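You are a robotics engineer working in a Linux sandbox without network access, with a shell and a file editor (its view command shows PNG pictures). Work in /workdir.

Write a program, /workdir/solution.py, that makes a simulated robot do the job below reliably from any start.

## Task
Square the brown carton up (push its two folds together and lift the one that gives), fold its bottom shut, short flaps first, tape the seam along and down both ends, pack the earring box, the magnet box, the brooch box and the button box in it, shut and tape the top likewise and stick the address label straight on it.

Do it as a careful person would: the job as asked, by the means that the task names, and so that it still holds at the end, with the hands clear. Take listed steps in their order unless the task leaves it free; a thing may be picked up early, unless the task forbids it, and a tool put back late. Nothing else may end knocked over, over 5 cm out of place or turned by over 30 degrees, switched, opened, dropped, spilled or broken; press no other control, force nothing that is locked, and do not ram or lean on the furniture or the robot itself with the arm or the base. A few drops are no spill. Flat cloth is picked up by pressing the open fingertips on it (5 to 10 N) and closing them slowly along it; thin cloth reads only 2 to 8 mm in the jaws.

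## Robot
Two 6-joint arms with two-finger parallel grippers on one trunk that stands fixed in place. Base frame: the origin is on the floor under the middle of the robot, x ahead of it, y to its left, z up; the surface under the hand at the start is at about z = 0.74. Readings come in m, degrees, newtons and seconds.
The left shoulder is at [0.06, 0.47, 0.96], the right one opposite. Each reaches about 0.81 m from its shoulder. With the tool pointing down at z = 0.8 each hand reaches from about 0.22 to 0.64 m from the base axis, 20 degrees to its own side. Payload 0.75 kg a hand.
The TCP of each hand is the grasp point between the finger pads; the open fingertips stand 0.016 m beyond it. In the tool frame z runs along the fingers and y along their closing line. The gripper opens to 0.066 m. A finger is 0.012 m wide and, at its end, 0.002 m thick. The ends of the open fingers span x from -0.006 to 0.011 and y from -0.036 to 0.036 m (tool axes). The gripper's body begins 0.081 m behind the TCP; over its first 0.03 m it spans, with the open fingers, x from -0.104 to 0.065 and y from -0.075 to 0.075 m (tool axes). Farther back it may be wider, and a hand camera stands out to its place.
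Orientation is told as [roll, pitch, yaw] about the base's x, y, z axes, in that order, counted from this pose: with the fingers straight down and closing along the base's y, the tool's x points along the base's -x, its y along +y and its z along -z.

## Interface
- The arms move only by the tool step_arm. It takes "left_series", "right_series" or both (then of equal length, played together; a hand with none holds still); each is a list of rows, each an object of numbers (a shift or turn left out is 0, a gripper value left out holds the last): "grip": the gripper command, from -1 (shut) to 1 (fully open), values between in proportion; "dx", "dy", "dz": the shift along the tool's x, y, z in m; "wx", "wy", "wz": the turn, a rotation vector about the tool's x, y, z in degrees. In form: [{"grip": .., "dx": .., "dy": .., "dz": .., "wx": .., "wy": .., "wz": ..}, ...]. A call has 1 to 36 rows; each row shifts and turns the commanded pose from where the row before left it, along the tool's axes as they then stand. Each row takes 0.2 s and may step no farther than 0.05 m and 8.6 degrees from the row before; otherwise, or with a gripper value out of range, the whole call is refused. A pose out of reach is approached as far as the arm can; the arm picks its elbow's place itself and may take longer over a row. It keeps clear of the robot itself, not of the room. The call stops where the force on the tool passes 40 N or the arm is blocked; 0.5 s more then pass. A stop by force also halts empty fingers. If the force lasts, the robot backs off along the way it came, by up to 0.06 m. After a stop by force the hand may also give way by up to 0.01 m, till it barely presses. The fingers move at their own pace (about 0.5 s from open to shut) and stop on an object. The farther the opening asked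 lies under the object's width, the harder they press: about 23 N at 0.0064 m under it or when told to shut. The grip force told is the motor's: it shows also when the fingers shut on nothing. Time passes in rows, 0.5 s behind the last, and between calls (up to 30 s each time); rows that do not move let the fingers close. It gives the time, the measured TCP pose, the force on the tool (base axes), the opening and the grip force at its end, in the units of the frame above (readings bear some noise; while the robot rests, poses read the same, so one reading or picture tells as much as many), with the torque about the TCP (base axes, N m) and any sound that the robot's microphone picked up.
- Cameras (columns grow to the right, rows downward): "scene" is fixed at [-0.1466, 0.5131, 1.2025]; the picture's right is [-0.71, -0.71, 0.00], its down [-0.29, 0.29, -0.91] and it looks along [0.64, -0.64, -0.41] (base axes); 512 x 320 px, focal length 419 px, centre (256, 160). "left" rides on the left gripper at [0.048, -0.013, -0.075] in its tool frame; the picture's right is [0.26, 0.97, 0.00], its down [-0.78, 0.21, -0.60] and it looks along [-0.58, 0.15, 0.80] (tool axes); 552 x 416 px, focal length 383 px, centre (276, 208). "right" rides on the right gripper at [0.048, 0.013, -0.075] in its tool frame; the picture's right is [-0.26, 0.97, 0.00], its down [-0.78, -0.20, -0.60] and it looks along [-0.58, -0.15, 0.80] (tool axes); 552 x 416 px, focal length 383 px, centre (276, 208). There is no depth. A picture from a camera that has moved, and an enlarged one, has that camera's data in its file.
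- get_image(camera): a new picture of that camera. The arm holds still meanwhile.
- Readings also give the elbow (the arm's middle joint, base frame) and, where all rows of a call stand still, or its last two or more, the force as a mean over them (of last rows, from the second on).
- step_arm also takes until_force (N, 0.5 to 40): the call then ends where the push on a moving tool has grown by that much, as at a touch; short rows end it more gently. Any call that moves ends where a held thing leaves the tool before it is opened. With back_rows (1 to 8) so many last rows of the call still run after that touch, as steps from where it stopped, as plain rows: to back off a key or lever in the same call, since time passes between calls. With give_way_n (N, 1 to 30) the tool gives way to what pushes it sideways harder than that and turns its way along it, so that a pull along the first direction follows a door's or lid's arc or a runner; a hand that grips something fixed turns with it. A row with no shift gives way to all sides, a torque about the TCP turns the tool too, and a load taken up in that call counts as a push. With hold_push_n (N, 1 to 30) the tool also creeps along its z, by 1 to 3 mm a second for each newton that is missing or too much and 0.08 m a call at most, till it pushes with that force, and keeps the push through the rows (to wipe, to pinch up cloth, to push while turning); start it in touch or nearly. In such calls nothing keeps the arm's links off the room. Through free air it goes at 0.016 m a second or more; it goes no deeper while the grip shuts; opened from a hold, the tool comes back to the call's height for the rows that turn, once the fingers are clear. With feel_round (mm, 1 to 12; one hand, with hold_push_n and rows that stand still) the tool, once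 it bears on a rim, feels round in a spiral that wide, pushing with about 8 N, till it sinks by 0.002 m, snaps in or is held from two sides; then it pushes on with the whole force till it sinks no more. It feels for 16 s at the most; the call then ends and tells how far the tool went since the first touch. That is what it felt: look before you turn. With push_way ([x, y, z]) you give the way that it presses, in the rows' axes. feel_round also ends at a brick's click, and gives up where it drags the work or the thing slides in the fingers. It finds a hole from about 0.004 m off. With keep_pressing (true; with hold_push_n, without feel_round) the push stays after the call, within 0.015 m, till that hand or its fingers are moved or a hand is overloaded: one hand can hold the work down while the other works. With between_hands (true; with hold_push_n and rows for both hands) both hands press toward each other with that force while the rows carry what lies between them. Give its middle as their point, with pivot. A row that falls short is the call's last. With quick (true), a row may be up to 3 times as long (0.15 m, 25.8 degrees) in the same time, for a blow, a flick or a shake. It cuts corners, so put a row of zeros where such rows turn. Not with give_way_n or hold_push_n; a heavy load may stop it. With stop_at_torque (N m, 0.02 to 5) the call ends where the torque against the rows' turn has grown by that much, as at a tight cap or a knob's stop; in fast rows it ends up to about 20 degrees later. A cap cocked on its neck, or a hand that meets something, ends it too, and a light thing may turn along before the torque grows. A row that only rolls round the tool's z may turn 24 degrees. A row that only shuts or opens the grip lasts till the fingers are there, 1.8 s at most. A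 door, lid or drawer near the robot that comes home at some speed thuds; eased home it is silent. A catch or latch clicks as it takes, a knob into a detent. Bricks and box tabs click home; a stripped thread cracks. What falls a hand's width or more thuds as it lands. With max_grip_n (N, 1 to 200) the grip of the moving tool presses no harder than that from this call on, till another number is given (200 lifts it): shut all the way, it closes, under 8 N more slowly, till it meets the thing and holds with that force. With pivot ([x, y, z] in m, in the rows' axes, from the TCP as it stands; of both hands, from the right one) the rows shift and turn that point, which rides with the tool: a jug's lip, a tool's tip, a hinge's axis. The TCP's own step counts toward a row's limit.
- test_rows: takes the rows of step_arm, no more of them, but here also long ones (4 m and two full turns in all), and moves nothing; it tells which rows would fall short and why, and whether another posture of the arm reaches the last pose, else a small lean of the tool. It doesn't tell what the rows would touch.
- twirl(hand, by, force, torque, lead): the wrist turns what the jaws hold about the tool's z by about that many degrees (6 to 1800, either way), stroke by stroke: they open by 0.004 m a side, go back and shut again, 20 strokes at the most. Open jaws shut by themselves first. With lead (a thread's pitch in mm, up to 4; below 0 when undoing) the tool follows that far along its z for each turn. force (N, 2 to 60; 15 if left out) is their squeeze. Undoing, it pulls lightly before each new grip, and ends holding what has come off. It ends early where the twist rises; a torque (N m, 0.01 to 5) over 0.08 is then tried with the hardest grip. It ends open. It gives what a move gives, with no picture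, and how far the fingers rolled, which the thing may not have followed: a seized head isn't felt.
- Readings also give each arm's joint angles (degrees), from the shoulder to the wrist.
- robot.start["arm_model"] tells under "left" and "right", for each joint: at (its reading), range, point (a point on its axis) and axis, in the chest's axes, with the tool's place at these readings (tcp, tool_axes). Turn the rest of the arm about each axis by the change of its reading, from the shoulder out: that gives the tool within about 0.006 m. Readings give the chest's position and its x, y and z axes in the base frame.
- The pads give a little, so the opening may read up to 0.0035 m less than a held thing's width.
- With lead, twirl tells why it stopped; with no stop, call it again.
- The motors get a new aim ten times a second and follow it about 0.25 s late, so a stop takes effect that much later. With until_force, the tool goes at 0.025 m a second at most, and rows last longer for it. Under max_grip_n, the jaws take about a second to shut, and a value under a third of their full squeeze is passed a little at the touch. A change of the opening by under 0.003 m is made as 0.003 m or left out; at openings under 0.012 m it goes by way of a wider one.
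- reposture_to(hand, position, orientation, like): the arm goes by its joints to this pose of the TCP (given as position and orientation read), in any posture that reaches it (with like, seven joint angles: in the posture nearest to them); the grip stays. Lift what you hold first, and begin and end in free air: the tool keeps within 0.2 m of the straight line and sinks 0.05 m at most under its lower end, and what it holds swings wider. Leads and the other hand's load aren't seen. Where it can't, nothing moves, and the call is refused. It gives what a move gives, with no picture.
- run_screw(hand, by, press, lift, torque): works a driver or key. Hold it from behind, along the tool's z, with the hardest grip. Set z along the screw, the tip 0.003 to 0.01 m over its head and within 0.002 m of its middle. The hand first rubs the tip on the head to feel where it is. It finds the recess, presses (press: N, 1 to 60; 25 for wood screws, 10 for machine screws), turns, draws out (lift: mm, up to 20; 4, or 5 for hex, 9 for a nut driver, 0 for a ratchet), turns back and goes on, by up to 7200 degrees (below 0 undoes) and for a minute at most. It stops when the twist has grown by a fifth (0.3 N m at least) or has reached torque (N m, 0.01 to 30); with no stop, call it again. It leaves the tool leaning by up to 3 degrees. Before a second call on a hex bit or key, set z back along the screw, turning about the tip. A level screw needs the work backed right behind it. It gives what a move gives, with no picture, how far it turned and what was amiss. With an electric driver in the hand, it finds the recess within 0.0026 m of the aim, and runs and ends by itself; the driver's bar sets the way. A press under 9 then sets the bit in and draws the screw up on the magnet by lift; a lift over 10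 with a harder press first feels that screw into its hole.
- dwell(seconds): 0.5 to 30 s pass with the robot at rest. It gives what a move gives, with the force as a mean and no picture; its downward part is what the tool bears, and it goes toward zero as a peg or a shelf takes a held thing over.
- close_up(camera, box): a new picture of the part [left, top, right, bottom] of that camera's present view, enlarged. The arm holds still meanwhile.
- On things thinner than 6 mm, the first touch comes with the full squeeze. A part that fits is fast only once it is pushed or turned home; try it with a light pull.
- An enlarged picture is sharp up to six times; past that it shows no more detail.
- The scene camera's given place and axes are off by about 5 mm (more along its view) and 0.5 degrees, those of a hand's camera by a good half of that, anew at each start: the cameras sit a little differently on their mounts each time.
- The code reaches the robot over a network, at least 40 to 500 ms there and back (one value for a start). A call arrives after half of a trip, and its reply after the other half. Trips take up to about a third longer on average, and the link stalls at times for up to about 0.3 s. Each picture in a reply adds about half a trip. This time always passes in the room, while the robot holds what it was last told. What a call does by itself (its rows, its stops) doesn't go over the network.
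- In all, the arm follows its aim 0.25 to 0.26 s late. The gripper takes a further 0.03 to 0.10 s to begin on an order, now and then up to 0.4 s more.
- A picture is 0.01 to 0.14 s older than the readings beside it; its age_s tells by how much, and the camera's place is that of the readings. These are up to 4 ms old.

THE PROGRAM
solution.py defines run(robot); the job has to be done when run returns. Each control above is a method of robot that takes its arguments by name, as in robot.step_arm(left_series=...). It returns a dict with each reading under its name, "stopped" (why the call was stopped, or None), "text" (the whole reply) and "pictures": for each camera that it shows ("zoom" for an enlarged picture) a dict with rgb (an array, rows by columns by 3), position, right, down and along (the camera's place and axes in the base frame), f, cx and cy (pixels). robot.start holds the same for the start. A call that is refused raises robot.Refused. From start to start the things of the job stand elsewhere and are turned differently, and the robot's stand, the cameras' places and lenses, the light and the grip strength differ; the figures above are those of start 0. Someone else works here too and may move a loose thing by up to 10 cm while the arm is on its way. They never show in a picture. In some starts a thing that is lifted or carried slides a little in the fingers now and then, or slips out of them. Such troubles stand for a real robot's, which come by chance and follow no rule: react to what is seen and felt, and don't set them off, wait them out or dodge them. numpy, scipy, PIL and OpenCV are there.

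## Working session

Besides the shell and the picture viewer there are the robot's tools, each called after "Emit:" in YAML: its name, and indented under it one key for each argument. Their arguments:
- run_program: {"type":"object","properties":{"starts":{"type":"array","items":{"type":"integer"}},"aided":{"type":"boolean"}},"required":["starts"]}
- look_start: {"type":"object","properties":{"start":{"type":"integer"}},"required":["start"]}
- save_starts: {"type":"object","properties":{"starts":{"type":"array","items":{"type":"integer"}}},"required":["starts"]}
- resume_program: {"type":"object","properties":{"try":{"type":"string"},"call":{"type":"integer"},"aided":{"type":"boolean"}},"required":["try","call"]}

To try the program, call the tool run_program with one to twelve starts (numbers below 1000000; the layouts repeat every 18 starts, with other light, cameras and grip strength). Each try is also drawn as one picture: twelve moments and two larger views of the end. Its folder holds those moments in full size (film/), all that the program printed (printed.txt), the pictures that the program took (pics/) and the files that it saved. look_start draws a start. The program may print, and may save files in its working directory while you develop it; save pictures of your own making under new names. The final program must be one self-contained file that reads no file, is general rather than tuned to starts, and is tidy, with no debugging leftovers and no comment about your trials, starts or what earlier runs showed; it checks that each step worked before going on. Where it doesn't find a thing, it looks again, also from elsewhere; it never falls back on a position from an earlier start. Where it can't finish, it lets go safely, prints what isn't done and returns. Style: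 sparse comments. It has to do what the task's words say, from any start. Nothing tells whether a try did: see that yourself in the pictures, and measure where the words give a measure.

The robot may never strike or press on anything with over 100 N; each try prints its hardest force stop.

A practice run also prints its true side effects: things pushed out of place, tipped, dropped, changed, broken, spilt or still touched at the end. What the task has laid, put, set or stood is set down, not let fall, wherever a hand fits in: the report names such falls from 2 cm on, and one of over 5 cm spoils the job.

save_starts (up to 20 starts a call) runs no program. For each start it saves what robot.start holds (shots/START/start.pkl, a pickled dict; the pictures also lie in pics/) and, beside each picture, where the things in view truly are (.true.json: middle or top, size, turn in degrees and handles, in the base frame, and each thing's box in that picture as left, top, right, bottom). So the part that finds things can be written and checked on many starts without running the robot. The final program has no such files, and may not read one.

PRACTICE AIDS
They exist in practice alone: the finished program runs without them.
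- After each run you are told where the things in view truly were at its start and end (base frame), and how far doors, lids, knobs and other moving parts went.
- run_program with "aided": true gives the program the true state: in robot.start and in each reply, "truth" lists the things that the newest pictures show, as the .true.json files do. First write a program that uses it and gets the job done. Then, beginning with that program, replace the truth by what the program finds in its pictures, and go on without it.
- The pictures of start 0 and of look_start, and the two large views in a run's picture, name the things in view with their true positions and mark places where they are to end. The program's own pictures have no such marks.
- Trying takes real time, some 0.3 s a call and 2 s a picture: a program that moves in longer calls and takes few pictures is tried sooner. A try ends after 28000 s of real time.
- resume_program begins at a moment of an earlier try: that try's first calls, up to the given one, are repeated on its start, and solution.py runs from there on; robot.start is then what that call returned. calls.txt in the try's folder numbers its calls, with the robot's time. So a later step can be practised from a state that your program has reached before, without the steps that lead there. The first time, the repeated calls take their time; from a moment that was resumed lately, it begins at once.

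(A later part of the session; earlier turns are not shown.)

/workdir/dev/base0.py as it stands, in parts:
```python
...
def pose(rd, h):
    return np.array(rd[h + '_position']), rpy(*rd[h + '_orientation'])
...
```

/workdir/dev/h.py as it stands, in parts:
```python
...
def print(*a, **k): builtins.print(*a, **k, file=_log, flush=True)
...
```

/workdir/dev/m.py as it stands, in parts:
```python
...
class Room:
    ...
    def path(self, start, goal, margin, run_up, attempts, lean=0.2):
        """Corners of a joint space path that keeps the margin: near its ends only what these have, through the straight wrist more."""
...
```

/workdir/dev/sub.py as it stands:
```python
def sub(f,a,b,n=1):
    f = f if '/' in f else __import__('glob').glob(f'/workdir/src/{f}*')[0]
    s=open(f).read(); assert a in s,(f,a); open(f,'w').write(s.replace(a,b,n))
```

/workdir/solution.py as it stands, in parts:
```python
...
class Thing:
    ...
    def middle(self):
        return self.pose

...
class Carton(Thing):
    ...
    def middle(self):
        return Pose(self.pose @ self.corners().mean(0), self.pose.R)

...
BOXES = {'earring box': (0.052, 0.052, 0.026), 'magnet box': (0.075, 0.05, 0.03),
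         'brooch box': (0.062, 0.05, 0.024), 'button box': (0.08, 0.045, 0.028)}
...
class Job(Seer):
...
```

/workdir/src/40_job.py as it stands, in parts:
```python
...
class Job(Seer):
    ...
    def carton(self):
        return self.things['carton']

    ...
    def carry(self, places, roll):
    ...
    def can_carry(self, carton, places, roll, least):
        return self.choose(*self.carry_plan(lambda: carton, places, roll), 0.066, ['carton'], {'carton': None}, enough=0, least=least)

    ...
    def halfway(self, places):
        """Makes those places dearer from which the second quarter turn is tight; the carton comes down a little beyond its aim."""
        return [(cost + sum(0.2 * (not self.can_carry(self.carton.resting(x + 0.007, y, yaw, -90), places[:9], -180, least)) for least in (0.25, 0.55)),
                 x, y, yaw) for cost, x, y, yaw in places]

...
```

```bash
cd /workdir; cat runs/092_start88/printed.txt | head -80; cat tmp/e8.py; cat dev/go
```

```text
Trouble in turn_over: no way to slide the carton
Trouble in turn_over: no way to slide the carton
Trouble in turn_over: no way to slide the carton
Trouble in turn_over: no way to slide the carton
The carton is packed, taped and labelled.
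import sys, os; os.environ['DRY']='1'; sys.path.insert(0,'/workdir/dev')
from t import *
import io, contextlib
from multiprocessing import Pool
P=builtins.print
def one(n):
    rng=np.random.default_rng(n); res=[]; out=io.StringIO()
    for k in range(int(sys.argv[1])):
        with contextlib.redirect_stdout(out):
            g=begin(None,f'dry_seal_{n}'); e=rng.normal([0.008,-0.0015,0.6],[0.005,0.003,1.5]); log=[]
            carry,drag=Job.carry,Job.drag
            def carry_(s,places,roll):
                before=s.carton.roll; carry(s,places,roll); c=s.carton; log.append(f'{roll}')
                if roll==-90 and before==0: s.things['carton']=c.resting(c.middle.p[0]+e[0],c.middle.p[1]+e[1],c.yaw+e[2],c.roll)
            def drag_(s,*a): log.append('drag'); drag(s,*a)
            Job.carry,Job.drag=carry_,drag_
            try: g.turn_over(); r='ok' if len(log)<=3 else 'ok'+str(log[2:])
            except Trouble as t: r=f'FAIL{ints(e*[1000,1000,1])}{log[2:]} {t}'
            finally: Job.carry,Job.drag=carry,drag
        res.append(r)
    open(f'/workdir/tmp/dry_{n}.txt','w').write(out.getvalue())
    T=[l for l in out.getvalue().split('\n') if 'move the carton' in l]; a=[l for l in T if '(-90,' in l][0]; b=[min(map(int,re.findall(r', (-?\d+)\)',l.split('{')[1]))) for l in T if '(-180,' in l]; c=[min(map(int,re.findall(r'\((-?\d+),',l.split('{')[1]))) for l in T if '(-180,' in l]
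    return f'{a[21:]} {b} {c} '+f'{n} depth {g.depth:.3f}: {res.count("ok")} '+'; '.join(r for r in res if r!='ok')[:400]
with Pool(2) as p:
    for r in p.imap(one,[int(x) for x in sys.argv[2:]] or range(18)): P(r,flush=True)
#!/bin/bash
# go CK 'python statements'  -> writes solution.py
cat > /workdir/solution.py <<EOF
import sys; sys.path.insert(0, '/workdir/dev')
from t import *
def run(robot):
    g = begin(robot, '$1'.replace('@', tag_of()))
    try:
$(echo "$2" | sed 's/^/        /')
    except Trouble as e:
        print('TROUBLE', e); mark(g, 'trouble_' + tag_of())
EOF
```

```bash
cd /workdir; cp src/40_job.py tmp/40_job_lookahead.py; python3 - <<'E'
import sys; sys.path.insert(0,'dev')
from sub import sub
sub('40', """            stops = self.halfway(places) if to == -90 else places
            if self.can_carry(carton, stops, to, 0.15 * (attempt < 2 and carton.roll % 180 > 0)):
                self.carry(stops, to)
""", """            if self.can_carry(carton, places, to, 0.15 * (attempt < 2 and carton.roll == 90)):
                self.carry(places, to)
""")
E
diff tmp/src_092/40_job.py src/40_job.py; cat src/49_work.py; time python3 tmp/e8.py 8 16 16
```

```text
69,70c69,70
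<         """Way and options for both hands to roll the carton by a quarter turn, or to slide it."""
<         rolling = roll != get_carton().roll
---
>         """Way and options for both hands to roll the carton by a quarter turn, or to slide it; one that lies is lifted."""
>         lifting = roll != get_carton().roll or roll == -90
75c75
<             poses = [s.middle + 0.015 * rolling * Z for s in stops] + [stops[-1].middle - 0.003 * rolling * Z]
---
>             poses = [s.middle + 0.015 * lifting * Z for s in stops] + [stops[-1].middle - 0.003 * lifting * Z]
80c80
<             return [(self.clasp if rolling else self.cage)(carton, arm, *grip) for arm in self.arms.values()]
---
>             return [(self.clasp if lifting else self.cage)(carton, arm, *grip) for arm in self.arms.values()]
88c88
<                  if rolling else [(abs(grip[1] - 32) / 200 + abs(grip[2] - 30) / 200, grip)
---
>                  if lifting else [(abs(grip[1] - 32) / 200 + abs(grip[2] - 30) / 200, grip)
116,118c116
<             elif carton.roll % 180 == 0:
<                 self.carry([(cost + abs(y - carton.middle.p[1]), x, y, yaw) for y in (-0.08, -0.03) for cost, x, y, yaw in self.bench(y)], carton.roll)
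<             else:
---
>             elif carton.roll == 90:
119a118,121
>             elif carton.roll == -90:
>                 self.carry(self.halfway(places), -90)
>             else:
>                 self.carry([(cost + abs(y - carton.middle.p[1]), x, y, yaw) for y in (-0.08, -0.03) for cost, x, y, yaw in self.bench(y)], carton.roll)
120a123,127
> 
>     def halfway(self, places):
>         """Makes those places dearer from which the second quarter turn is tight; the carton comes down a little beyond its aim."""
>         return [(cost + sum(0.2 * (not self.can_carry(self.carton.resting(x + 0.007, y, yaw, -90), places[:9], -180, least)) for least in (0.25, 0.55)),
>                  x, y, yaw) for cost, x, y, yaw in places]

    # ------------------------------------------------------------ the whole

    PACKING = [(abs(y - 0.04) * 4 + (0.385 - x) * 4 + abs(yaw + 84) / 150, x, y, yaw)
               for x, y, yaw in product((0.385, 0.37), (0.04, 0.03), (-84, -77))]

    def open_carton(self):
        """The carton as it will stand to be packed."""
        place = self.PACKING[0][1:]
        if self.carton.roll == -180:
            return self.carton
        return self.carton.sheared(90).resting(*place, 0).folded(0, -35).folded(1, 0).resting(*place, 0)

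    def clear_boxes(self):
        moves = dict.fromkeys(BOXES, 0)
        for attempt in range(10):
            waiting = [box for box in map(self.things.get, BOXES) if box.pose.p[1] < 0.195
                       or moves[box.name] < 2 and not self.can_take(box, 'left', True, 0.3 - 0.2 * moves[box.name])]
            if not waiting:
                return
            name = max(waiting, key=lambda box: box.pose.p[1] + bool(self.can_take(box, 'left')) - 0.4 * moves[box.name]).name
            moves[name] += 1
            self.park(name)
        raise Trouble('the boxes stay in the way')

    def erect(self):
        if min(self.things[name].pose.p[1] for name in BOXES) < 0.19:
            self.clear_boxes()
        if self.carton.roll == 90:
            self.square()
        self.bring(0, self.bench())

    def shut_bottom(self):
        self.shut(self.bench())

    def turn_over(self):
        self.bring(-180, self.bench())

    def shut_top(self):
        self.shut(self.PACKING)

    def fill(self):
        for name in BOXES:
            for attempt in range(3):
                if name in self.things:
                    spread = self.carton.upper[::2].max() < -28
                    self.bring(-180, self.PACKING, near=0.025 if spread else 0.01)
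                    if not spread:
                        self.long_flaps(-75)
                    self.pack(name)
            if name in self.things:
                raise Trouble(f'the {name} does not get into the carton')

    def steps(self):
        return [('find the things', self.explore), ('make room', self.clear_boxes), ('square the carton up', self.erect),
                ('fold the bottom shut', self.shut_bottom), ('tape the bottom', self.seal), ('turn the carton over', self.turn_over),
                ('pack the boxes', self.fill), ('fold the top shut', self.shut_top), ('tape the top', self.seal),
                ('stick the label on', self.stick_label)]

    def back_off(self, hand):
        """Takes the hand off whatever it touches; tape that is being laid is drawn out till it tears."""
        arm, room = self.arms[hand], Room(self, hand)
        if self.unrolling and self.holder('gun') is arm:
            u, _, z = self.carton.lid.inv @ self.known('gun').pose @ ROLLER
            out = arm.now + self.carton.lid.R[:, 0] * np.sign(u) * 0.025 * (z < 0.005)
            self.move(right=[out, out + 0.15 * Z], step=0.008, rest=1)
        elif room.clearance(arm.q)[0] < 0.02:
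            ways = [Z] if arm.load or self.steadied else [unit(up * Z - arm.now.R[:, 2]) for up in (0.4, 0.1, 9)]
            goals = [arm.inverse(arm.now + length * way, arm.q) for length in (0.04, 0.02, 0) for way in ways]
            self.swing(**{hand: max(goals, key=lambda q: (arm.margin(q) > -2, min(room.clearance(q)[0], 0.01)))}, pace=2, rest=1)

    def find_load(self, hand):
        """Checks that the hand still has what it held, and else looks where that has fallen."""
        name, thing = self.arms[hand].load[0], self.known(self.arms[hand].load[0])
        if name == 'label':
            if not self.succeeds(self.observe, name):
                self.let_go(hand, 0.022)
                del self.things[name]
        elif not self.holds(hand):
            self.let_go(hand, 0.055)
            self.things[name] = thing.at(flat(*thing.pose.p[:2], thing.yaw)).on(TABLE)
            if name in BOXES:
                self.find_box(name)
            else:
                self.find_gun()

    def succeeds(self, action, *arguments, **more):
        try:
            action(*arguments, **more)
            return True
        except Exception as trouble:
            print(f'Trouble in {action.__name__}: {trouble}')
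            return False

    def recover(self):
        """Frees the hands, finds anew what they may have moved and puts down what they hold."""
        for hand in HANDS[::-1]:
            self.succeeds(self.back_off, hand)
        self.steadied = self.unrolling = False
        for hand, arm in self.arms.items():
            self.succeeds(self.find_load if arm.load else self.withdraw, hand)
        if 'carton' in self.things:
            self.succeeds(self.observe, 'carton', angles=[k for k in self.carton.upper_index if self.carton.play[k] > 10])
        for hand, arm in self.arms.items():
            if arm.load and arm.load[0] in BOXES:
                self.succeeds(self.put_by, hand)
        if self.holder('gun'):
            self.succeeds(self.return_gun)
        if self.holder('label') and self.failures % 2 == 0:
            self.succeeds(self.return_label)

    def work(self):
        """Gives the names of the steps that are not done."""
        steps = self.steps()
        while steps and self.failures < 5:
            if self.succeeds(steps[0][1]):
                steps, self.failures = steps[1:], 0
            else:
                self.failures += 1
                self.recover()
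        if self.holder('label'):
            self.succeeds(self.return_label)
        for hand in HANDS:
            self.succeeds(self.withdraw, hand)
        return [name for name, _ in steps]


def run(robot):
    undone = Job(robot).work()
    print('Not done: ' + ', '.join(undone) if undone else 'The carton is packed, taped and labelled.')
 [(0.425, -0.03, -88), (-90, 16, 0)] {l: (17, 19), r: (16, 27)} 0s [9, 9, 9, 9, 9, 9, 9, 9] [13, 13, 13, 13, 13, 13, 13, 13] 16 depth 0.426: 8 
 [(0.425, -0.03, -88), (-90, 16, 0)] {l: (17, 19), r: (16, 27)} 0s [9, 9, 9, 9, 9, 9, 9, 9] [13, 13, 13, 13, 13, 13, 13, 13] 16 depth 0.426: 8 
real	0m44.219s
user	1m23.108s
sys	0m0.448s
```

```bash
cd /workdir; cat dev/build.py; python3 dev/build.py x; cp solution.py tmp/sol_093.py; diff tmp/sol_092.py tmp/sol_093.py | head -60
cat >> solution.py <<'E'


_can, _carry = Job.can_carry, Job.carry
_state = {'forced': 0}
def _can_carry(self, carton, places, roll, least):
    if carton is self.carton and carton.roll == -90 and not _state['forced']:
        _state['forced'] = 1
        print('would be', bool(_can(self, carton, places, roll, least)))
        return None
    return _can(self, carton, places, roll, least)
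def _carry_log(self, places, roll):
    c = self.carton
    print('carry from', c.middle.p.round(4), round(c.yaw, 1), c.roll, 'to', roll, 'best', sorted(places)[:4], flush=True)
    _carry(self, places, roll)
    c = self.carton
    print('   now', c.middle.p.round(4), round(c.yaw, 1), c.roll, {n: self.things[n].pose.p.round(3) for n in BOXES}, flush=True)
Job.can_carry, Job.carry = _can_carry, _carry_log
_steps = Job.steps
Job.steps = lambda self: _steps(self)[:6]
E
```

```text
import glob,sys
src=''.join(open(f).read() for f in sorted(glob.glob('/workdir/src/*.py')))
open('/workdir/dev/m.py','w').write(src)
if len(sys.argv)>1: open('/workdir/solution.py','w').write(src)
1554,1555c1554,1555
<         """Way and options for both hands to roll the carton by a quarter turn, or to slide it."""
<         rolling = roll != get_carton().roll
---
>         """Way and options for both hands to roll the carton by a quarter turn, or to slide it; one that lies is lifted."""
>         lifting = roll != get_carton().roll or roll == -90
1560c1560
<             poses = [s.middle + 0.015 * rolling * Z for s in stops] + [stops[-1].middle - 0.003 * rolling * Z]
---
>             poses = [s.middle + 0.015 * lifting * Z for s in stops] + [stops[-1].middle - 0.003 * lifting * Z]
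1565c1565
<             return [(self.clasp if rolling else self.cage)(carton, arm, *grip) for arm in self.arms.values()]
---
>             return [(self.clasp if lifting else self.cage)(carton, arm, *grip) for arm in self.arms.values()]
1573c1573
<                  if rolling else [(abs(grip[1] - 32) / 200 + abs(grip[2] - 30) / 200, grip)
---
>                  if lifting else [(abs(grip[1] - 32) / 200 + abs(grip[2] - 30) / 200, grip)
1601,1603c1601
<             elif carton.roll % 180 == 0:
<                 self.carry([(cost + abs(y - carton.middle.p[1]), x, y, yaw) for y in (-0.08, -0.03) for cost, x, y, yaw in self.bench(y)], carton.roll)
<             else:
---
>             elif carton.roll == 90:
1604a1603,1606
>             elif carton.roll == -90:
>                 self.carry(self.halfway(places), -90)
>             else:
>                 self.carry([(cost + abs(y - carton.middle.p[1]), x, y, yaw) for y in (-0.08, -0.03) for cost, x, y, yaw in self.bench(y)], carton.roll)
1605a1608,1612
> 
>     def halfway(self, places):
>         """Makes those places dearer from which the second quarter turn is tight; the carton comes down a little beyond its aim."""
>         return [(cost + sum(0.2 * (not self.can_carry(self.carton.resting(x + 0.007, y, yaw, -90), places[:9], -180, least)) for least in (0.25, 0.55)),
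>                  x, y, yaw) for cost, x, y, yaw in places]
```

Emit:
run_program:
  starts: [88,70]
  aided: true

```text
start 88: the program ran to its end; ended at 805 s after 388 calls; force stops 0; side effects: none; picture: runs/093_start88/film.png
truly, at the start (base frame, m): brown carton middle [0.379, -0.086, 0.742], turned -97.0 degrees; earring box middle [0.35, 0.101, 0.753], turned 33.0 degrees; brown carton inside top [0.337, -0.081, 0.818], turned -97.0 degrees; magnet box middle [0.327, 0.217, 0.755], turned -82.0 degrees; brooch box middle [0.47, 0.165, 0.752], turned 54.0 degrees; button box middle [0.446, 0.275, 0.754], turned -67.0 degrees; address label middle [0.59, 0.217, 0.815], turned -108.0 degrees; brown carton left bottom flap middle [0.3, -0.046, 0.748], turned to 0.0 degrees (shut 90.0, open 0.0); brown carton front bottom flap middle [0.293, -0.075, 0.742], turned to 0.0 degrees (shut 90.0, open 0.0); brown carton left wall middle [0.382, -0.056, 0.748], turned to 2.0 degrees (shut 90.0, open 0.0); brown carton back bottom flap middle [0.274, -0.224, 0.751], turned to 0.0 degrees (shut 90.0, open 0.0); brown carton back wall middle [0.36, -0.235, 0.751], turned to 178.0 degrees (shut 90.0, open 0.0); label feeder middle [0.615, 0.209, 0.777], turned -108.0 degrees; brown carton left top flap middle [0.464, -0.066, 0.748], turned to 0.0 degrees (shut 90.0, open 0.0); brown carton front top flap middle [0.464, -0.097, 0.742], turned to 0.0 degrees (shut 90.0, open 0.0); brown carton back top flap middle [0.446, -0.245, 0.751], turned to 0.0 degrees (shut 90.0, open 0.0)
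truly, at the end (base frame, m): brown carton middle [0.503, -0.022, 0.79], turned -87.0 degrees; earring box middle [0.359, 0.333, 0.753], turned 91.0 degrees; magnet box middle [0.327, 0.217, 0.755], turned -82.0 degrees; brooch box middle [0.271, 0.313, 0.752], turned -180.0 degrees; button box middle [0.446, 0.275, 0.754], turned -67.0 degrees; address label middle [0.59, 0.217, 0.815], turned -108.0 degrees; brown carton right top flap middle [0.431, -0.132, 0.872], turned to 1.4 degrees (shut 90.0, open 0.0); red tape gun middle [0.438, -0.487, 0.769], turned 17.0 degrees; brown carton left top flap middle [0.421, 0.079, 0.872], turned to 1.5 degrees (shut 90.0, open 0.0); brown carton right wall middle [0.431, -0.133, 0.79], turned to 89.7 degrees (shut 90.0, open 0.0); brown carton back top flap middle [0.35, -0.03, 0.876], turned to 1.3 degrees (shut 90.0, open 0.0); brown carton left wall middle [0.421, 0.08, 0.79], turned to 89.7 degrees (shut 90.0, open 0.0); brown carton back wall middle [0.349, -0.03, 0.79], turned to 90.3 degrees (shut 90.0, open 0.0); brown carton front top flap middle [0.504, -0.022, 0.876], turned to -1.3 degrees (shut 90.0, open 0.0); label feeder middle [0.615, 0.209, 0.777], turned -108.0 degrees; brown carton left bottom flap middle [0.423, 0.042, 0.746], turned to 89.9 degrees (shut 90.0, open 0.0)
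truly, parts that move: brown carton left bottom flap turns from 90 (shut) to 0 (open) degrees: 0 at the start, 0 to 139.3 on the way, 89.9 at the end; brown carton front bottom flap turns from 90 (shut) to 0 (open) degrees: 0 at the start, -0.1 to 90.3 on the way, 90.2 at the end; brown carton left wall turns from 90 (shut) to 0 (open) degrees: 2 at the start, 2 to 135 on the way, 89.7 at the end; brown carton back bottom flap turns from 90 (shut) to 0 (open) degrees: 0 at the start, 0 to 90.3 on the way, 90.2 at the end; brown carton back wall turns from 90 (shut) to 0 (open) degrees: 178 at the start, 45 to 178 on the way, 90.3 at the end; brown carton left top flap turns from 90 (shut) to 0 (open) degrees: 0 at the start, 0 to 4.4 on the way, 1.5 at the end; brown carton front top flap turns from 90 (shut) to 0 (open) degrees: 0 at the start, -1.3 to 3.4 on the way, -1.3 at the end; brown carton back top flap turns from 90 (shut) to 0 (open) degrees: 0 at the start, -2.1 to 2.1 on the way, 1.3 at the end
0.269, 0.739])}
carry from [ 0.4227 -0.0334  0.8629] -101.5 0 to 0 best [(0, 0.412, -0.135, -42), (0.22499999999999998, 0.39699999999999996, -0.135, -42), (0.22499999999999998, 0.412, -0.15000000000000002, -42), (0.44999999999999996, 0.39699999999999996, -0.15000000000000002, -42)]
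   now [ 0.4115 -0.1355  0.8633] -42.9 0 {'earring box': array([0.368, 0.328, 0.739]), 'magnet box': array([0.332, 0.213, 0.741]), 'brooch box': array([0.279, 0.309, 0.739]), 'button box': array([0.452, 0.269, 0.739])}
carry from [ 0.4105 -0.1361  0.8633] -42.6 0 to 0 best [(0.0, 0.42589971052898384, -0.03, -88), (0.07500000000000001, 0.42589971052898384, -0.055, -88), (0.07500000000000001, 0.42589971052898384, -0.0049999999999999975, -88), (0.1, 0.4058997105289838, -0.03, -88)]
   now [ 0.4257 -0.0289  0.8633] -86.2 0 {'earring box': array([0.368, 0.328, 0.739]), 'magnet box': array([0.332, 0.213, 0.741]), 'brooch box': array([0.279, 0.309, 0.739]), 'button box': array([0.452, 0.269, 0.739])}
carry from [ 0.4257 -0.0289  0.8633] -86.2 0 to -90 best [(0.0, 0.42589971052898384, -0.03, -88), (0.07500000000000001, 0.42589971052898384, -0.055, -88), (0.07500000000000001, 0.42589971052898384, -0.0049999999999999975, -88), (0.1, 0.4058997105289838, -0.03, -88)]
   now [ 0.452  -0.0295  0.8183] -88.4 -90 {'earring box': array([0.368, 0.328, 0.739]), 'magnet box': array([0.332, 0.213, 0.741]), 'brooch box': array([0.279, 0.309, 0.739]), 'button box': array([0.452, 0.269, 0.739])}
would be True
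carry from [ 0.452  -0.0295  0.8183] -88.4 -90 to -90 best [(0.2, 0.42589971052898384, -0.03, -88), (0.275, 0.42589971052898384, -0.055, -88), (0.275, 0.42589971052898384, -0.0049999999999999975, -88), (0.30000000000000004, 0.4058997105289838, -0.03, -88)]
   now [ 0.4281 -0.0316  0.818 ] -87.5 -90 {'earring box': array([0.368, 0.328, 0.739]), 'magnet box': array([0.332, 0.213, 0.741]), 'brooch box': array([0.279, 0.309, 0.739]), 'button box': array([0.452, 0.269, 0.739])}
carry from [ 0.4281 -0.0316  0.818 ] -87.5 -90 to -180 best [(0.0, 0.42589971052898384, -0.03, -88), (0.07500000000000001, 0.42589971052898384, -0.055, -88), (0.07500000000000001, 0.42589971052898384, -0.0049999999999999975, -88), (0.1, 0.4058997105289838, -0.03, -88)]
   now [ 0.4285 -0.0323  0.7879] -87.5 -180 {'earring box': array([0.368, 0.328, 0.739]), 'magnet box': array([0.332, 0.213, 0.741]), 'brooch box': array([0.279, 0.309, 0.739]), 'button box': array([0.452, 0.269, 0.739])}
The carton is packed, taped and labelled.

start 70: the program ran to its end; ended at 767 s after 371 calls; force stops 0; side effects: none; picture: runs/093_start70/film.png
truly, at the start (base frame, m): brown carton middle [0.379, -0.086, 0.742], turned -97.0 degrees; earring box middle [0.35, 0.101, 0.753], turned 33.0 degrees; brown carton inside top [0.337, -0.081, 0.818], turned -97.0 degrees; magnet box middle [0.327, 0.217, 0.755], turned -82.0 degrees; brooch box middle [0.47, 0.165, 0.752], turned 54.0 degrees; button box middle [0.446, 0.275, 0.754], turned -67.0 degrees; address label middle [0.59, 0.217, 0.815], turned -108.0 degrees; brown carton back wall middle [0.36, -0.235, 0.751], turned to 178.0 degrees (shut 90.0, open 0.0); brown carton left wall middle [0.382, -0.056, 0.748], turned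 to 2.0 degrees (shut 90.0, open 0.0); brown carton back top flap middle [0.446, -0.245, 0.751], turned to 0.0 degrees (shut 90.0, open 0.0); brown carton front top flap middle [0.464, -0.097, 0.742], turned to 0.0 degrees (shut 90.0, open 0.0); brown carton left top flap middle [0.464, -0.066, 0.748], turned to 0.0 degrees (shut 90.0, open 0.0); brown carton back bottom flap middle [0.274, -0.224, 0.751], turned to 0.0 degrees (shut 90.0, open 0.0); brown carton front bottom flap middle [0.293, -0.075, 0.742], turned to 0.0 degrees (shut 90.0, open 0.0); brown carton left bottom flap middle [0.3, -0.046, 0.748], turned to 0.0 degrees (shut 90.0, open 0.0); carton leaflet middle [0.713, -0.101, 0.873], turned -87.0 degrees
truly, at the end (base frame, m): brown carton middle [0.504, -0.021, 0.79], turned -88.0 degrees; earring box middle [0.361, 0.333, 0.753], turned 91.0 degrees; magnet box middle [0.327, 0.217, 0.755], turned -82.0 degrees; brooch box middle [0.271, 0.313, 0.752], turned -180.0 degrees; button box middle [0.446, 0.275, 0.754], turned -67.0 degrees; address label middle [0.59, 0.217, 0.815], turned -108.0 degrees; brown carton right top flap middle [0.432, -0.13, 0.872], turned to 1.4 degrees (shut 90.0, open 0.0); red tape gun middle [0.438, -0.487, 0.769], turned 17.0 degrees; brown carton left top flap middle [0.423, 0.081, 0.872], turned to 1.4 degrees (shut 90.0, open 0.0); brown carton right wall middle [0.432, -0.131, 0.79], turned to 89.7 degrees (shut 90.0, open 0.0); brown carton back top flap middle [0.352, -0.028, 0.876], turned to 1.3 degrees (shut 90.0, open 0.0); brown carton left wall middle [0.423, 0.082, 0.79], turned to 89.7 degrees (shut 90.0, open 0.0); brown carton right bottom flap middle [0.43, -0.093, 0.746], turned to 90.0 degrees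 (shut 90.0, open 0.0); brown carton back wall middle [0.351, -0.028, 0.79], turned to 90.3 degrees (shut 90.0, open 0.0); brown carton front top flap middle [0.505, -0.021, 0.876], turned to -1.3 degrees (shut 90.0, open 0.0); label feeder middle [0.615, 0.209, 0.777], turned -108.0 degrees
truly, parts that move: brown carton back wall turns from 90 (shut) to 0 (open) degrees: 178 at the start, 45 to 178 on the way, 90.3 at the end; brown carton left wall turns from 90 (shut) to 0 (open) degrees: 2 at the start, 2 to 135 on the way, 89.7 at the end; brown carton back top flap turns from 90 (shut) to 0 (open) degrees: 0 at the start, -1.3 to 1.3 on the way, 1.3 at the end; brown carton front top flap turns from 90 (shut) to 0 (open) degrees: 0 at the start, -1.3 to 4 on the way, -1.3 at the end; brown carton left top flap turns from 90 (shut) to 0 (open) degrees: 0 at the start, 0 to 2.2 on the way, 1.4 at the end; brown carton back bottom flap turns from 90 (shut) to 0 (open) degrees: 0 at the start, 0 to 90.5 on the way, 90.3 at the end; brown carton front bottom flap turns from 90 (shut) to 0 (open) degrees: 0 at the start, -0.1 to 90.5 on the way, 90.3 at the end; brown carton left bottom flap turns from 90 (shut) to 0 (open) degrees: 0 at the start, 0 to 144.3 on the way, 90 at the end
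69, 0.739])}
carry from [ 0.4279 -0.0319  0.8627] -94.7 0 to 0 best [(0, 0.412, -0.135, -42), (0.22499999999999998, 0.39699999999999996, -0.135, -42), (0.22499999999999998, 0.412, -0.15000000000000002, -42), (0.44999999999999996, 0.39699999999999996, -0.15000000000000002, -42)]
   now [ 0.4125 -0.1341  0.8635] -43.7 0 {'earring box': array([0.369, 0.327, 0.739]), 'magnet box': array([0.332, 0.212, 0.741]), 'brooch box': array([0.279, 0.309, 0.739]), 'button box': array([0.452, 0.269, 0.739])}
carry from [ 0.4144 -0.1344  0.8633] -42.5 0 to 0 best [(0.0, 0.42589972430954975, -0.03, -88), (0.07500000000000001, 0.42589972430954975, -0.055, -88), (0.07500000000000001, 0.42589972430954975, -0.0049999999999999975, -88), (0.1, 0.40589972430954974, -0.03, -88)]
   now [ 0.4237 -0.0311  0.8634] -86.5 0 {'earring box': array([0.369, 0.327, 0.739]), 'magnet box': array([0.332, 0.212, 0.741]), 'brooch box': array([0.279, 0.309, 0.739]), 'button box': array([0.452, 0.269, 0.739])}
carry from [ 0.4237 -0.0311  0.8634] -86.5 0 to -90 best [(0.0, 0.42589972430954975, -0.03, -88), (0.07500000000000001, 0.42589972430954975, -0.055, -88), (0.07500000000000001, 0.42589972430954975, -0.0049999999999999975, -88), (0.1, 0.40589972430954974, -0.03, -88)]
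   now [ 0.4551 -0.0302  0.8183] -87.6 -90 {'earring box': array([0.369, 0.327, 0.739]), 'magnet box': array([0.332, 0.212, 0.741]), 'brooch box': array([0.279, 0.309, 0.739]), 'button box': array([0.452, 0.269, 0.739])}
would be True
carry from [ 0.4551 -0.0302  0.8183] -87.6 -90 to -90 best [(0.2, 0.42589972430954975, -0.03, -88), (0.275, 0.42589972430954975, -0.055, -88), (0.275, 0.42589972430954975, -0.0049999999999999975, -88), (0.30000000000000004, 0.40589972430954974, -0.03, -88)]
   now [ 0.4272 -0.032   0.8179] -88.3 -90 {'earring box': array([0.369, 0.327, 0.739]), 'magnet box': array([0.332, 0.212, 0.741]), 'brooch box': array([0.279, 0.309, 0.739]), 'button box': array([0.452, 0.269, 0.739])}
carry from [ 0.4272 -0.032   0.8179] -88.3 -90 to -180 best [(0.0, 0.42589972430954975, -0.03, -88), (0.07500000000000001, 0.42589972430954975, -0.055, -88), (0.07500000000000001, 0.42589972430954975, -0.0049999999999999975, -88), (0.1, 0.40589972430954974, -0.03, -88)]
   now [ 0.4298 -0.0303  0.7878] -88.6 -180 {'earring box': array([0.369, 0.327, 0.739]), 'magnet box': array([0.332, 0.212, 0.741]), 'brooch box': array([0.279, 0.309, 0.739]), 'button box': array([0.452, 0.269, 0.739])}
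The carton is packed, taped and labelled.
```

```bash
cd /workdir; cp tmp/sol_093.py solution.py; rm -rf tmp/src_093; cp -r src tmp/src_093; tail -5 solution.py
```

```text
def run(robot):
    undone = Job(robot).work()
    print('Not done: ' + ', '.join(undone) if undone else 'The carton is packed, taped and labelled.')
```

Emit:
run_program:
  starts: [83,84,85,86,89,90,91,106,94,95,96]

```text
start 83: the program ran to its end; ended at 1162 s after 532 calls; force stops 0; side effects: none; picture: runs/094_start83/film.png
truly, at the start (base frame, m): brown carton middle [0.409, -0.05, 0.742], turned -80.0 degrees; earring box middle [0.338, 0.158, 0.753], turned -170.0 degrees; brown carton inside top [0.368, -0.058, 0.818], turned -80.0 degrees; magnet box middle [0.457, 0.178, 0.755], turned 155.0 degrees; brooch box middle [0.365, 0.278, 0.752], turned -105.0 degrees; button box middle [0.512, 0.394, 0.754], turned -104.0 degrees; address label middle [0.595, 0.212, 0.815], turned -69.0 degrees; brown carton left bottom flap middle [0.322, -0.036, 0.748], turned to 0.0 degrees (shut 90.0, open 0.0); brown carton front bottom flap middle [0.324, -0.066, 0.742], turned to 0.0 degrees (shut 90.0, open 0.0); brown carton left wall middle [0.404, -0.021, 0.748], turned to 2.0 degrees (shut 90.0, open 0.0); brown carton left top flap middle [0.485, -0.006, 0.748], turned to 0.0 degrees (shut 90.0, open 0.0); brown carton back bottom flap middle [0.351, -0.213, 0.751], turned to 0.0 degrees (shut 90.0, open 0.0); brown carton back wall middle [0.436, -0.198, 0.751], turned to 178.0 degrees (shut 90.0, open 0.0); brown carton front top flap middle [0.494, -0.035, 0.742], turned to 0.0 degrees (shut 90.0, open 0.0); brown carton right bottom flap middle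 [0.361, -0.242, 0.744], turned to -0.0 degrees (shut 90.0, open 0.0); brown carton right wall middle [0.442, -0.228, 0.744], turned to 2.0 degrees (shut 90.0, open 0.0)
truly, at the end (base frame, m): brown carton middle [0.435, 0.092, 0.79], turned 3.0 degrees; earring box middle [0.441, 0.065, 0.757], turned -87.0 degrees; brown carton inside top [0.438, 0.016, 0.748], turned 3.0 degrees; magnet box middle [0.443, -0.019, 0.759], turned 93.0 degrees; brooch box middle [0.276, 0.311, 0.752], turned 0.0 degrees; brown carton front top flap middle [0.434, 0.116, 0.868], turned to -38.7 degrees (shut 90.0, open 0.0); toadstool stem middle [0.346, 0.566, 0.768], turned -90.0 degrees; red tape gun middle [0.49, -0.415, 0.769], turned -4.0 degrees; brown carton back top flap middle [0.449, -0.084, 0.869], turned to -36.9 degrees (shut 90.0, open 0.0); corner log middle [0.346, 0.61, 0.779], turned -90.0 degrees; corner log middle [0.394, 0.61, 0.779], turned -90.0 degrees; brown carton left top flap middle [0.334, 0.011, 0.872], turned to -0.7 degrees (shut 90.0, open 0.0); corner log middle [0.346, 0.654, 0.779], turned -90.0 degrees; corner log middle [0.394, 0.654, 0.779], turned -90.0 degrees; brown carton back wall middle [0.448, -0.061, 0.79], turned to 92.4 degrees (shut 90.0, open 0.0); brown carton left wall middle [0.335, 0.011, 0.79], turned to 87.6 degrees (shut 90.0, open 0.0)
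truly, parts that move: brown carton left bottom flap turns from 90 (shut) to 0 (open) degrees: 0 at the start, 0 to 150.5 on the way, 89.8 at the end; brown carton front bottom flap turns from 90 (shut) to 0 (open) degrees: 0 at the start, -0.1 to 90.3 on the way, 90.1 at the end; brown carton left wall turns from 90 (shut) to 0 (open) degrees: 2 at the start, 2 to 135 on the way, 87.6 at the end; brown carton left top flap turns from 90 (shut) to 0 (open) degrees: 0 at the start, -1 to 0.3 on the way, -0.7 at the end; brown carton back bottom flap turns from 90 (shut) to 0 (open) degrees: 0 at the start, 0 to 90.3 on the way, 90.1 at the end; brown carton back wall turns from 90 (shut) to 0 (open) degrees: 178 at the start, 45 to 178 on the way, 92.4 at the end; brown carton front top flap turns from 90 (shut) to 0 (open) degrees: 0 at the start, -71.5 to 3.9 on the way, -38.7 at the end; brown carton right bottom flap turns from 90 (shut) to 0 (open) degrees: -0 at the start, -0.5 to 148.7 on the way, 89.8 at the end
Trouble in fill: no way to move the carton
Trouble in fill: no way to move the carton
Trouble in fill: no way to move the carton
Trouble in fill: no way to move the carton
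Trouble in fill: no way to move the carton
Not done: pack the boxes, fold the top shut, tape the top, stick the label on

start 84: the program ran to its end; ended at 1689 s after 795 calls; force stops 0; side effects: none; picture: runs/094_start84/film.png
truly, at the start (base frame, m): brown carton middle [0.374, -0.123, 0.742], turned -82.0 degrees; earring box middle [0.315, 0.07, 0.753], turned -178.0 degrees; brown carton inside top [0.332, -0.129, 0.818], turned -82.0 degrees; magnet box middle [0.425, 0.1, 0.755], turned -18.0 degrees; brooch box middle [0.524, 0.058, 0.752], turned -79.0 degrees; button box middle [0.386, 0.203, 0.754], turned -86.0 degrees; address label middle [0.552, 0.201, 0.815], turned -105.0 degrees; brown carton left wall middle [0.37, -0.094, 0.748], turned to 2.0 degrees (shut 90.0, open 0.0); brown carton left top flap middle [0.452, -0.083, 0.748], turned to 0.0 degrees (shut 90.0, open 0.0); brown carton front top flap middle [0.46, -0.112, 0.742], turned to 0.0 degrees (shut 90.0, open 0.0); brown carton left bottom flap middle [0.289, -0.104, 0.748], turned to 0.0 degrees (shut 90.0, open 0.0); brown carton front bottom flap middle [0.289, -0.135, 0.742], turned to 0.0 degrees (shut 90.0, open 0.0); brown carton back wall middle [0.394, -0.272, 0.751], turned to 178.0 degrees (shut 90.0, open 0.0); brown carton back top flap middle [0.48, -0.261, 0.751], turned to 0.0 degrees (shut 90.0, open 0.0); brown carton back bottom flap middle [0.308, -0.283, 0.751], turned to 0.0 degrees (shut 90.0, open 0.0); brown carton right wall middle [0.398, -0.302, 0.744], turned to 2.0 degrees (shut 90.0, open 0.0)
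truly, at the end (base frame, m): brown carton middle [0.455, -0.082, 0.79], turned -43.0 degrees; address label middle [0.38, -0.165, 0.84], turned -133.0 degrees; brown carton back top flap middle [0.381, -0.171, 0.838], turned to 90.3 degrees (shut 90.0, open 0.0); toadstool stem middle [0.346, 0.466, 0.768], turned -90.0 degrees; corner log middle [0.346, 0.51, 0.779], turned -90.0 degrees; brown carton back wall middle [0.355, -0.199, 0.79], turned to 92.5 degrees (shut 90.0, open 0.0); toadstool stem middle [0.394, 0.466, 0.768], turned -90.0 degrees; brown carton right top flap middle [0.454, -0.189, 0.834], turned to 90.0 degrees (shut 90.0, open 0.0); corner log middle [0.394, 0.51, 0.779], turned -90.0 degrees; corner log middle [0.346, 0.554, 0.779], turned -90.0 degrees; corner log middle [0.394, 0.554, 0.779], turned -90.0 degrees; brown carton right wall middle [0.483, -0.214, 0.79], turned to 87.5 degrees (shut 90.0, open 0.0); brown carton left top flap middle [0.356, -0.092, 0.834], turned to 90.0 degrees (shut 90.0, open 0.0); brown carton front top flap middle [0.429, -0.11, 0.838], turned to 90.2 degrees (shut 90.0, open 0.0); brown carton back bottom flap middle [0.381, -0.171, 0.742], turned to 90.0 degrees (shut 90.0, open 0.0); toadstool cap middle [0.51, 0.425, 0.749], turned 90.0 degrees
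truly, parts that move: brown carton left wall turns from 90 (shut) to 0 (open) degrees: 2 at the start, 2 to 135 on the way, 87.5 at the end; brown carton left top flap turns from 90 (shut) to 0 (open) degrees: 0 at the start, 0 to 149.7 on the way, 90 at the end; brown carton front top flap turns from 90 (shut) to 0 (open) degrees: 0 at the start, -74 to 90.4 on the way, 90.2 at the end; brown carton left bottom flap turns from 90 (shut) to 0 (open) degrees: 0 at the start, 0 to 148.2 on the way, 89.7 at the end; brown carton front bottom flap turns from 90 (shut) to 0 (open) degrees: 0 at the start, 0 to 90.3 on the way, 90 at the end; brown carton back wall turns from 90 (shut) to 0 (open) degrees: 178 at the start, 45 to 178 on the way, 92.5 at the end; brown carton back top flap turns from 90 (shut) to 0 (open) degrees: 0 at the start, -73.9 to 90.3 on the way, 90.3 at the end; brown carton back bottom flap turns from 90 (shut) to 0 (open) degrees: 0 at the start, 0 to 90.3 on the way, 90 at the end
The carton is packed, taped and labelled.

start 85: the program ran to its end; ended at 1897 s after 850 calls; force stops 0; side effects: none; picture: runs/094_start85/film.png
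truly, at the start (base frame, m): brown carton middle [0.43, -0.111, 0.742], turned -90.0 degrees; earring box middle [0.453, 0.294, 0.753], turned 125.0 degrees; brown carton inside top [0.388, -0.111, 0.818], turned -90.0 degrees; magnet box middle [0.326, 0.18, 0.755], turned -27.0 degrees; brooch box middle [0.451, 0.141, 0.752], turned -177.0 degrees; button box middle [0.336, 0.277, 0.754], turned 90.0 degrees; address label middle [0.57, 0.144, 0.815], turned -90.0 degrees; brown carton left bottom flap middle [0.348, -0.081, 0.748], turned to 0.0 degrees (shut 90.0, open 0.0); brown carton front bottom flap middle [0.344, -0.111, 0.742], turned to 0.0 degrees (shut 90.0, open 0.0); brown carton left wall middle [0.43, -0.081, 0.748], turned to 2.0 degrees (shut 90.0, open 0.0); brown carton back bottom flap middle [0.344, -0.261, 0.751], turned to 0.0 degrees (shut 90.0, open 0.0); brown carton left top flap middle [0.512, -0.081, 0.748], turned to 0.0 degrees (shut 90.0, open 0.0); brown carton back wall middle [0.43, -0.261, 0.751], turned to 178.0 degrees (shut 90.0, open 0.0); brown carton front top flap middle [0.516, -0.111, 0.742], turned to 0.0 degrees (shut 90.0, open 0.0); brown carton right bottom flap middle [0.348, -0.291, 0.744], turned to -0.0 degrees (shut 90.0, open 0.0); brown carton right wall middle [0.43, -0.291, 0.744], turned to 2.0 degrees (shut 90.0, open 0.0)
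truly, at the end (base frame, m): brown carton middle [0.448, -0.083, 0.79], turned -43.0 degrees; address label middle [0.373, -0.164, 0.84], turned -133.0 degrees; brown carton back top flap middle [0.371, -0.169, 0.838], turned to 90.3 degrees (shut 90.0, open 0.0); toadstool stem middle [0.346, 0.466, 0.768], turned -90.0 degrees; brown carton back wall middle [0.344, -0.197, 0.79], turned to 91.3 degrees (shut 90.0, open 0.0); corner log middle [0.346, 0.51, 0.779], turned -90.0 degrees; toadstool stem middle [0.394, 0.466, 0.768], turned -90.0 degrees; brown carton right top flap middle [0.446, -0.188, 0.834], turned to 90.0 degrees (shut 90.0, open 0.0); corner log middle [0.394, 0.51, 0.779], turned -90.0 degrees; corner log middle [0.346, 0.554, 0.779], turned -90.0 degrees; corner log middle [0.394, 0.554, 0.779], turned -90.0 degrees; brown carton right wall middle [0.474, -0.214, 0.79], turned to 88.7 degrees (shut 90.0, open 0.0); brown carton left top flap middle [0.347, -0.092, 0.834], turned to 90.0 degrees (shut 90.0, open 0.0); brown carton front top flap middle [0.422, -0.111, 0.838], turned to 90.2 degrees (shut 90.0, open 0.0); toadstool cap middle [0.51, 0.425, 0.749], turned 90.0 degrees; red tape gun middle [0.462, -0.541, 0.769], turned 12.0 degrees
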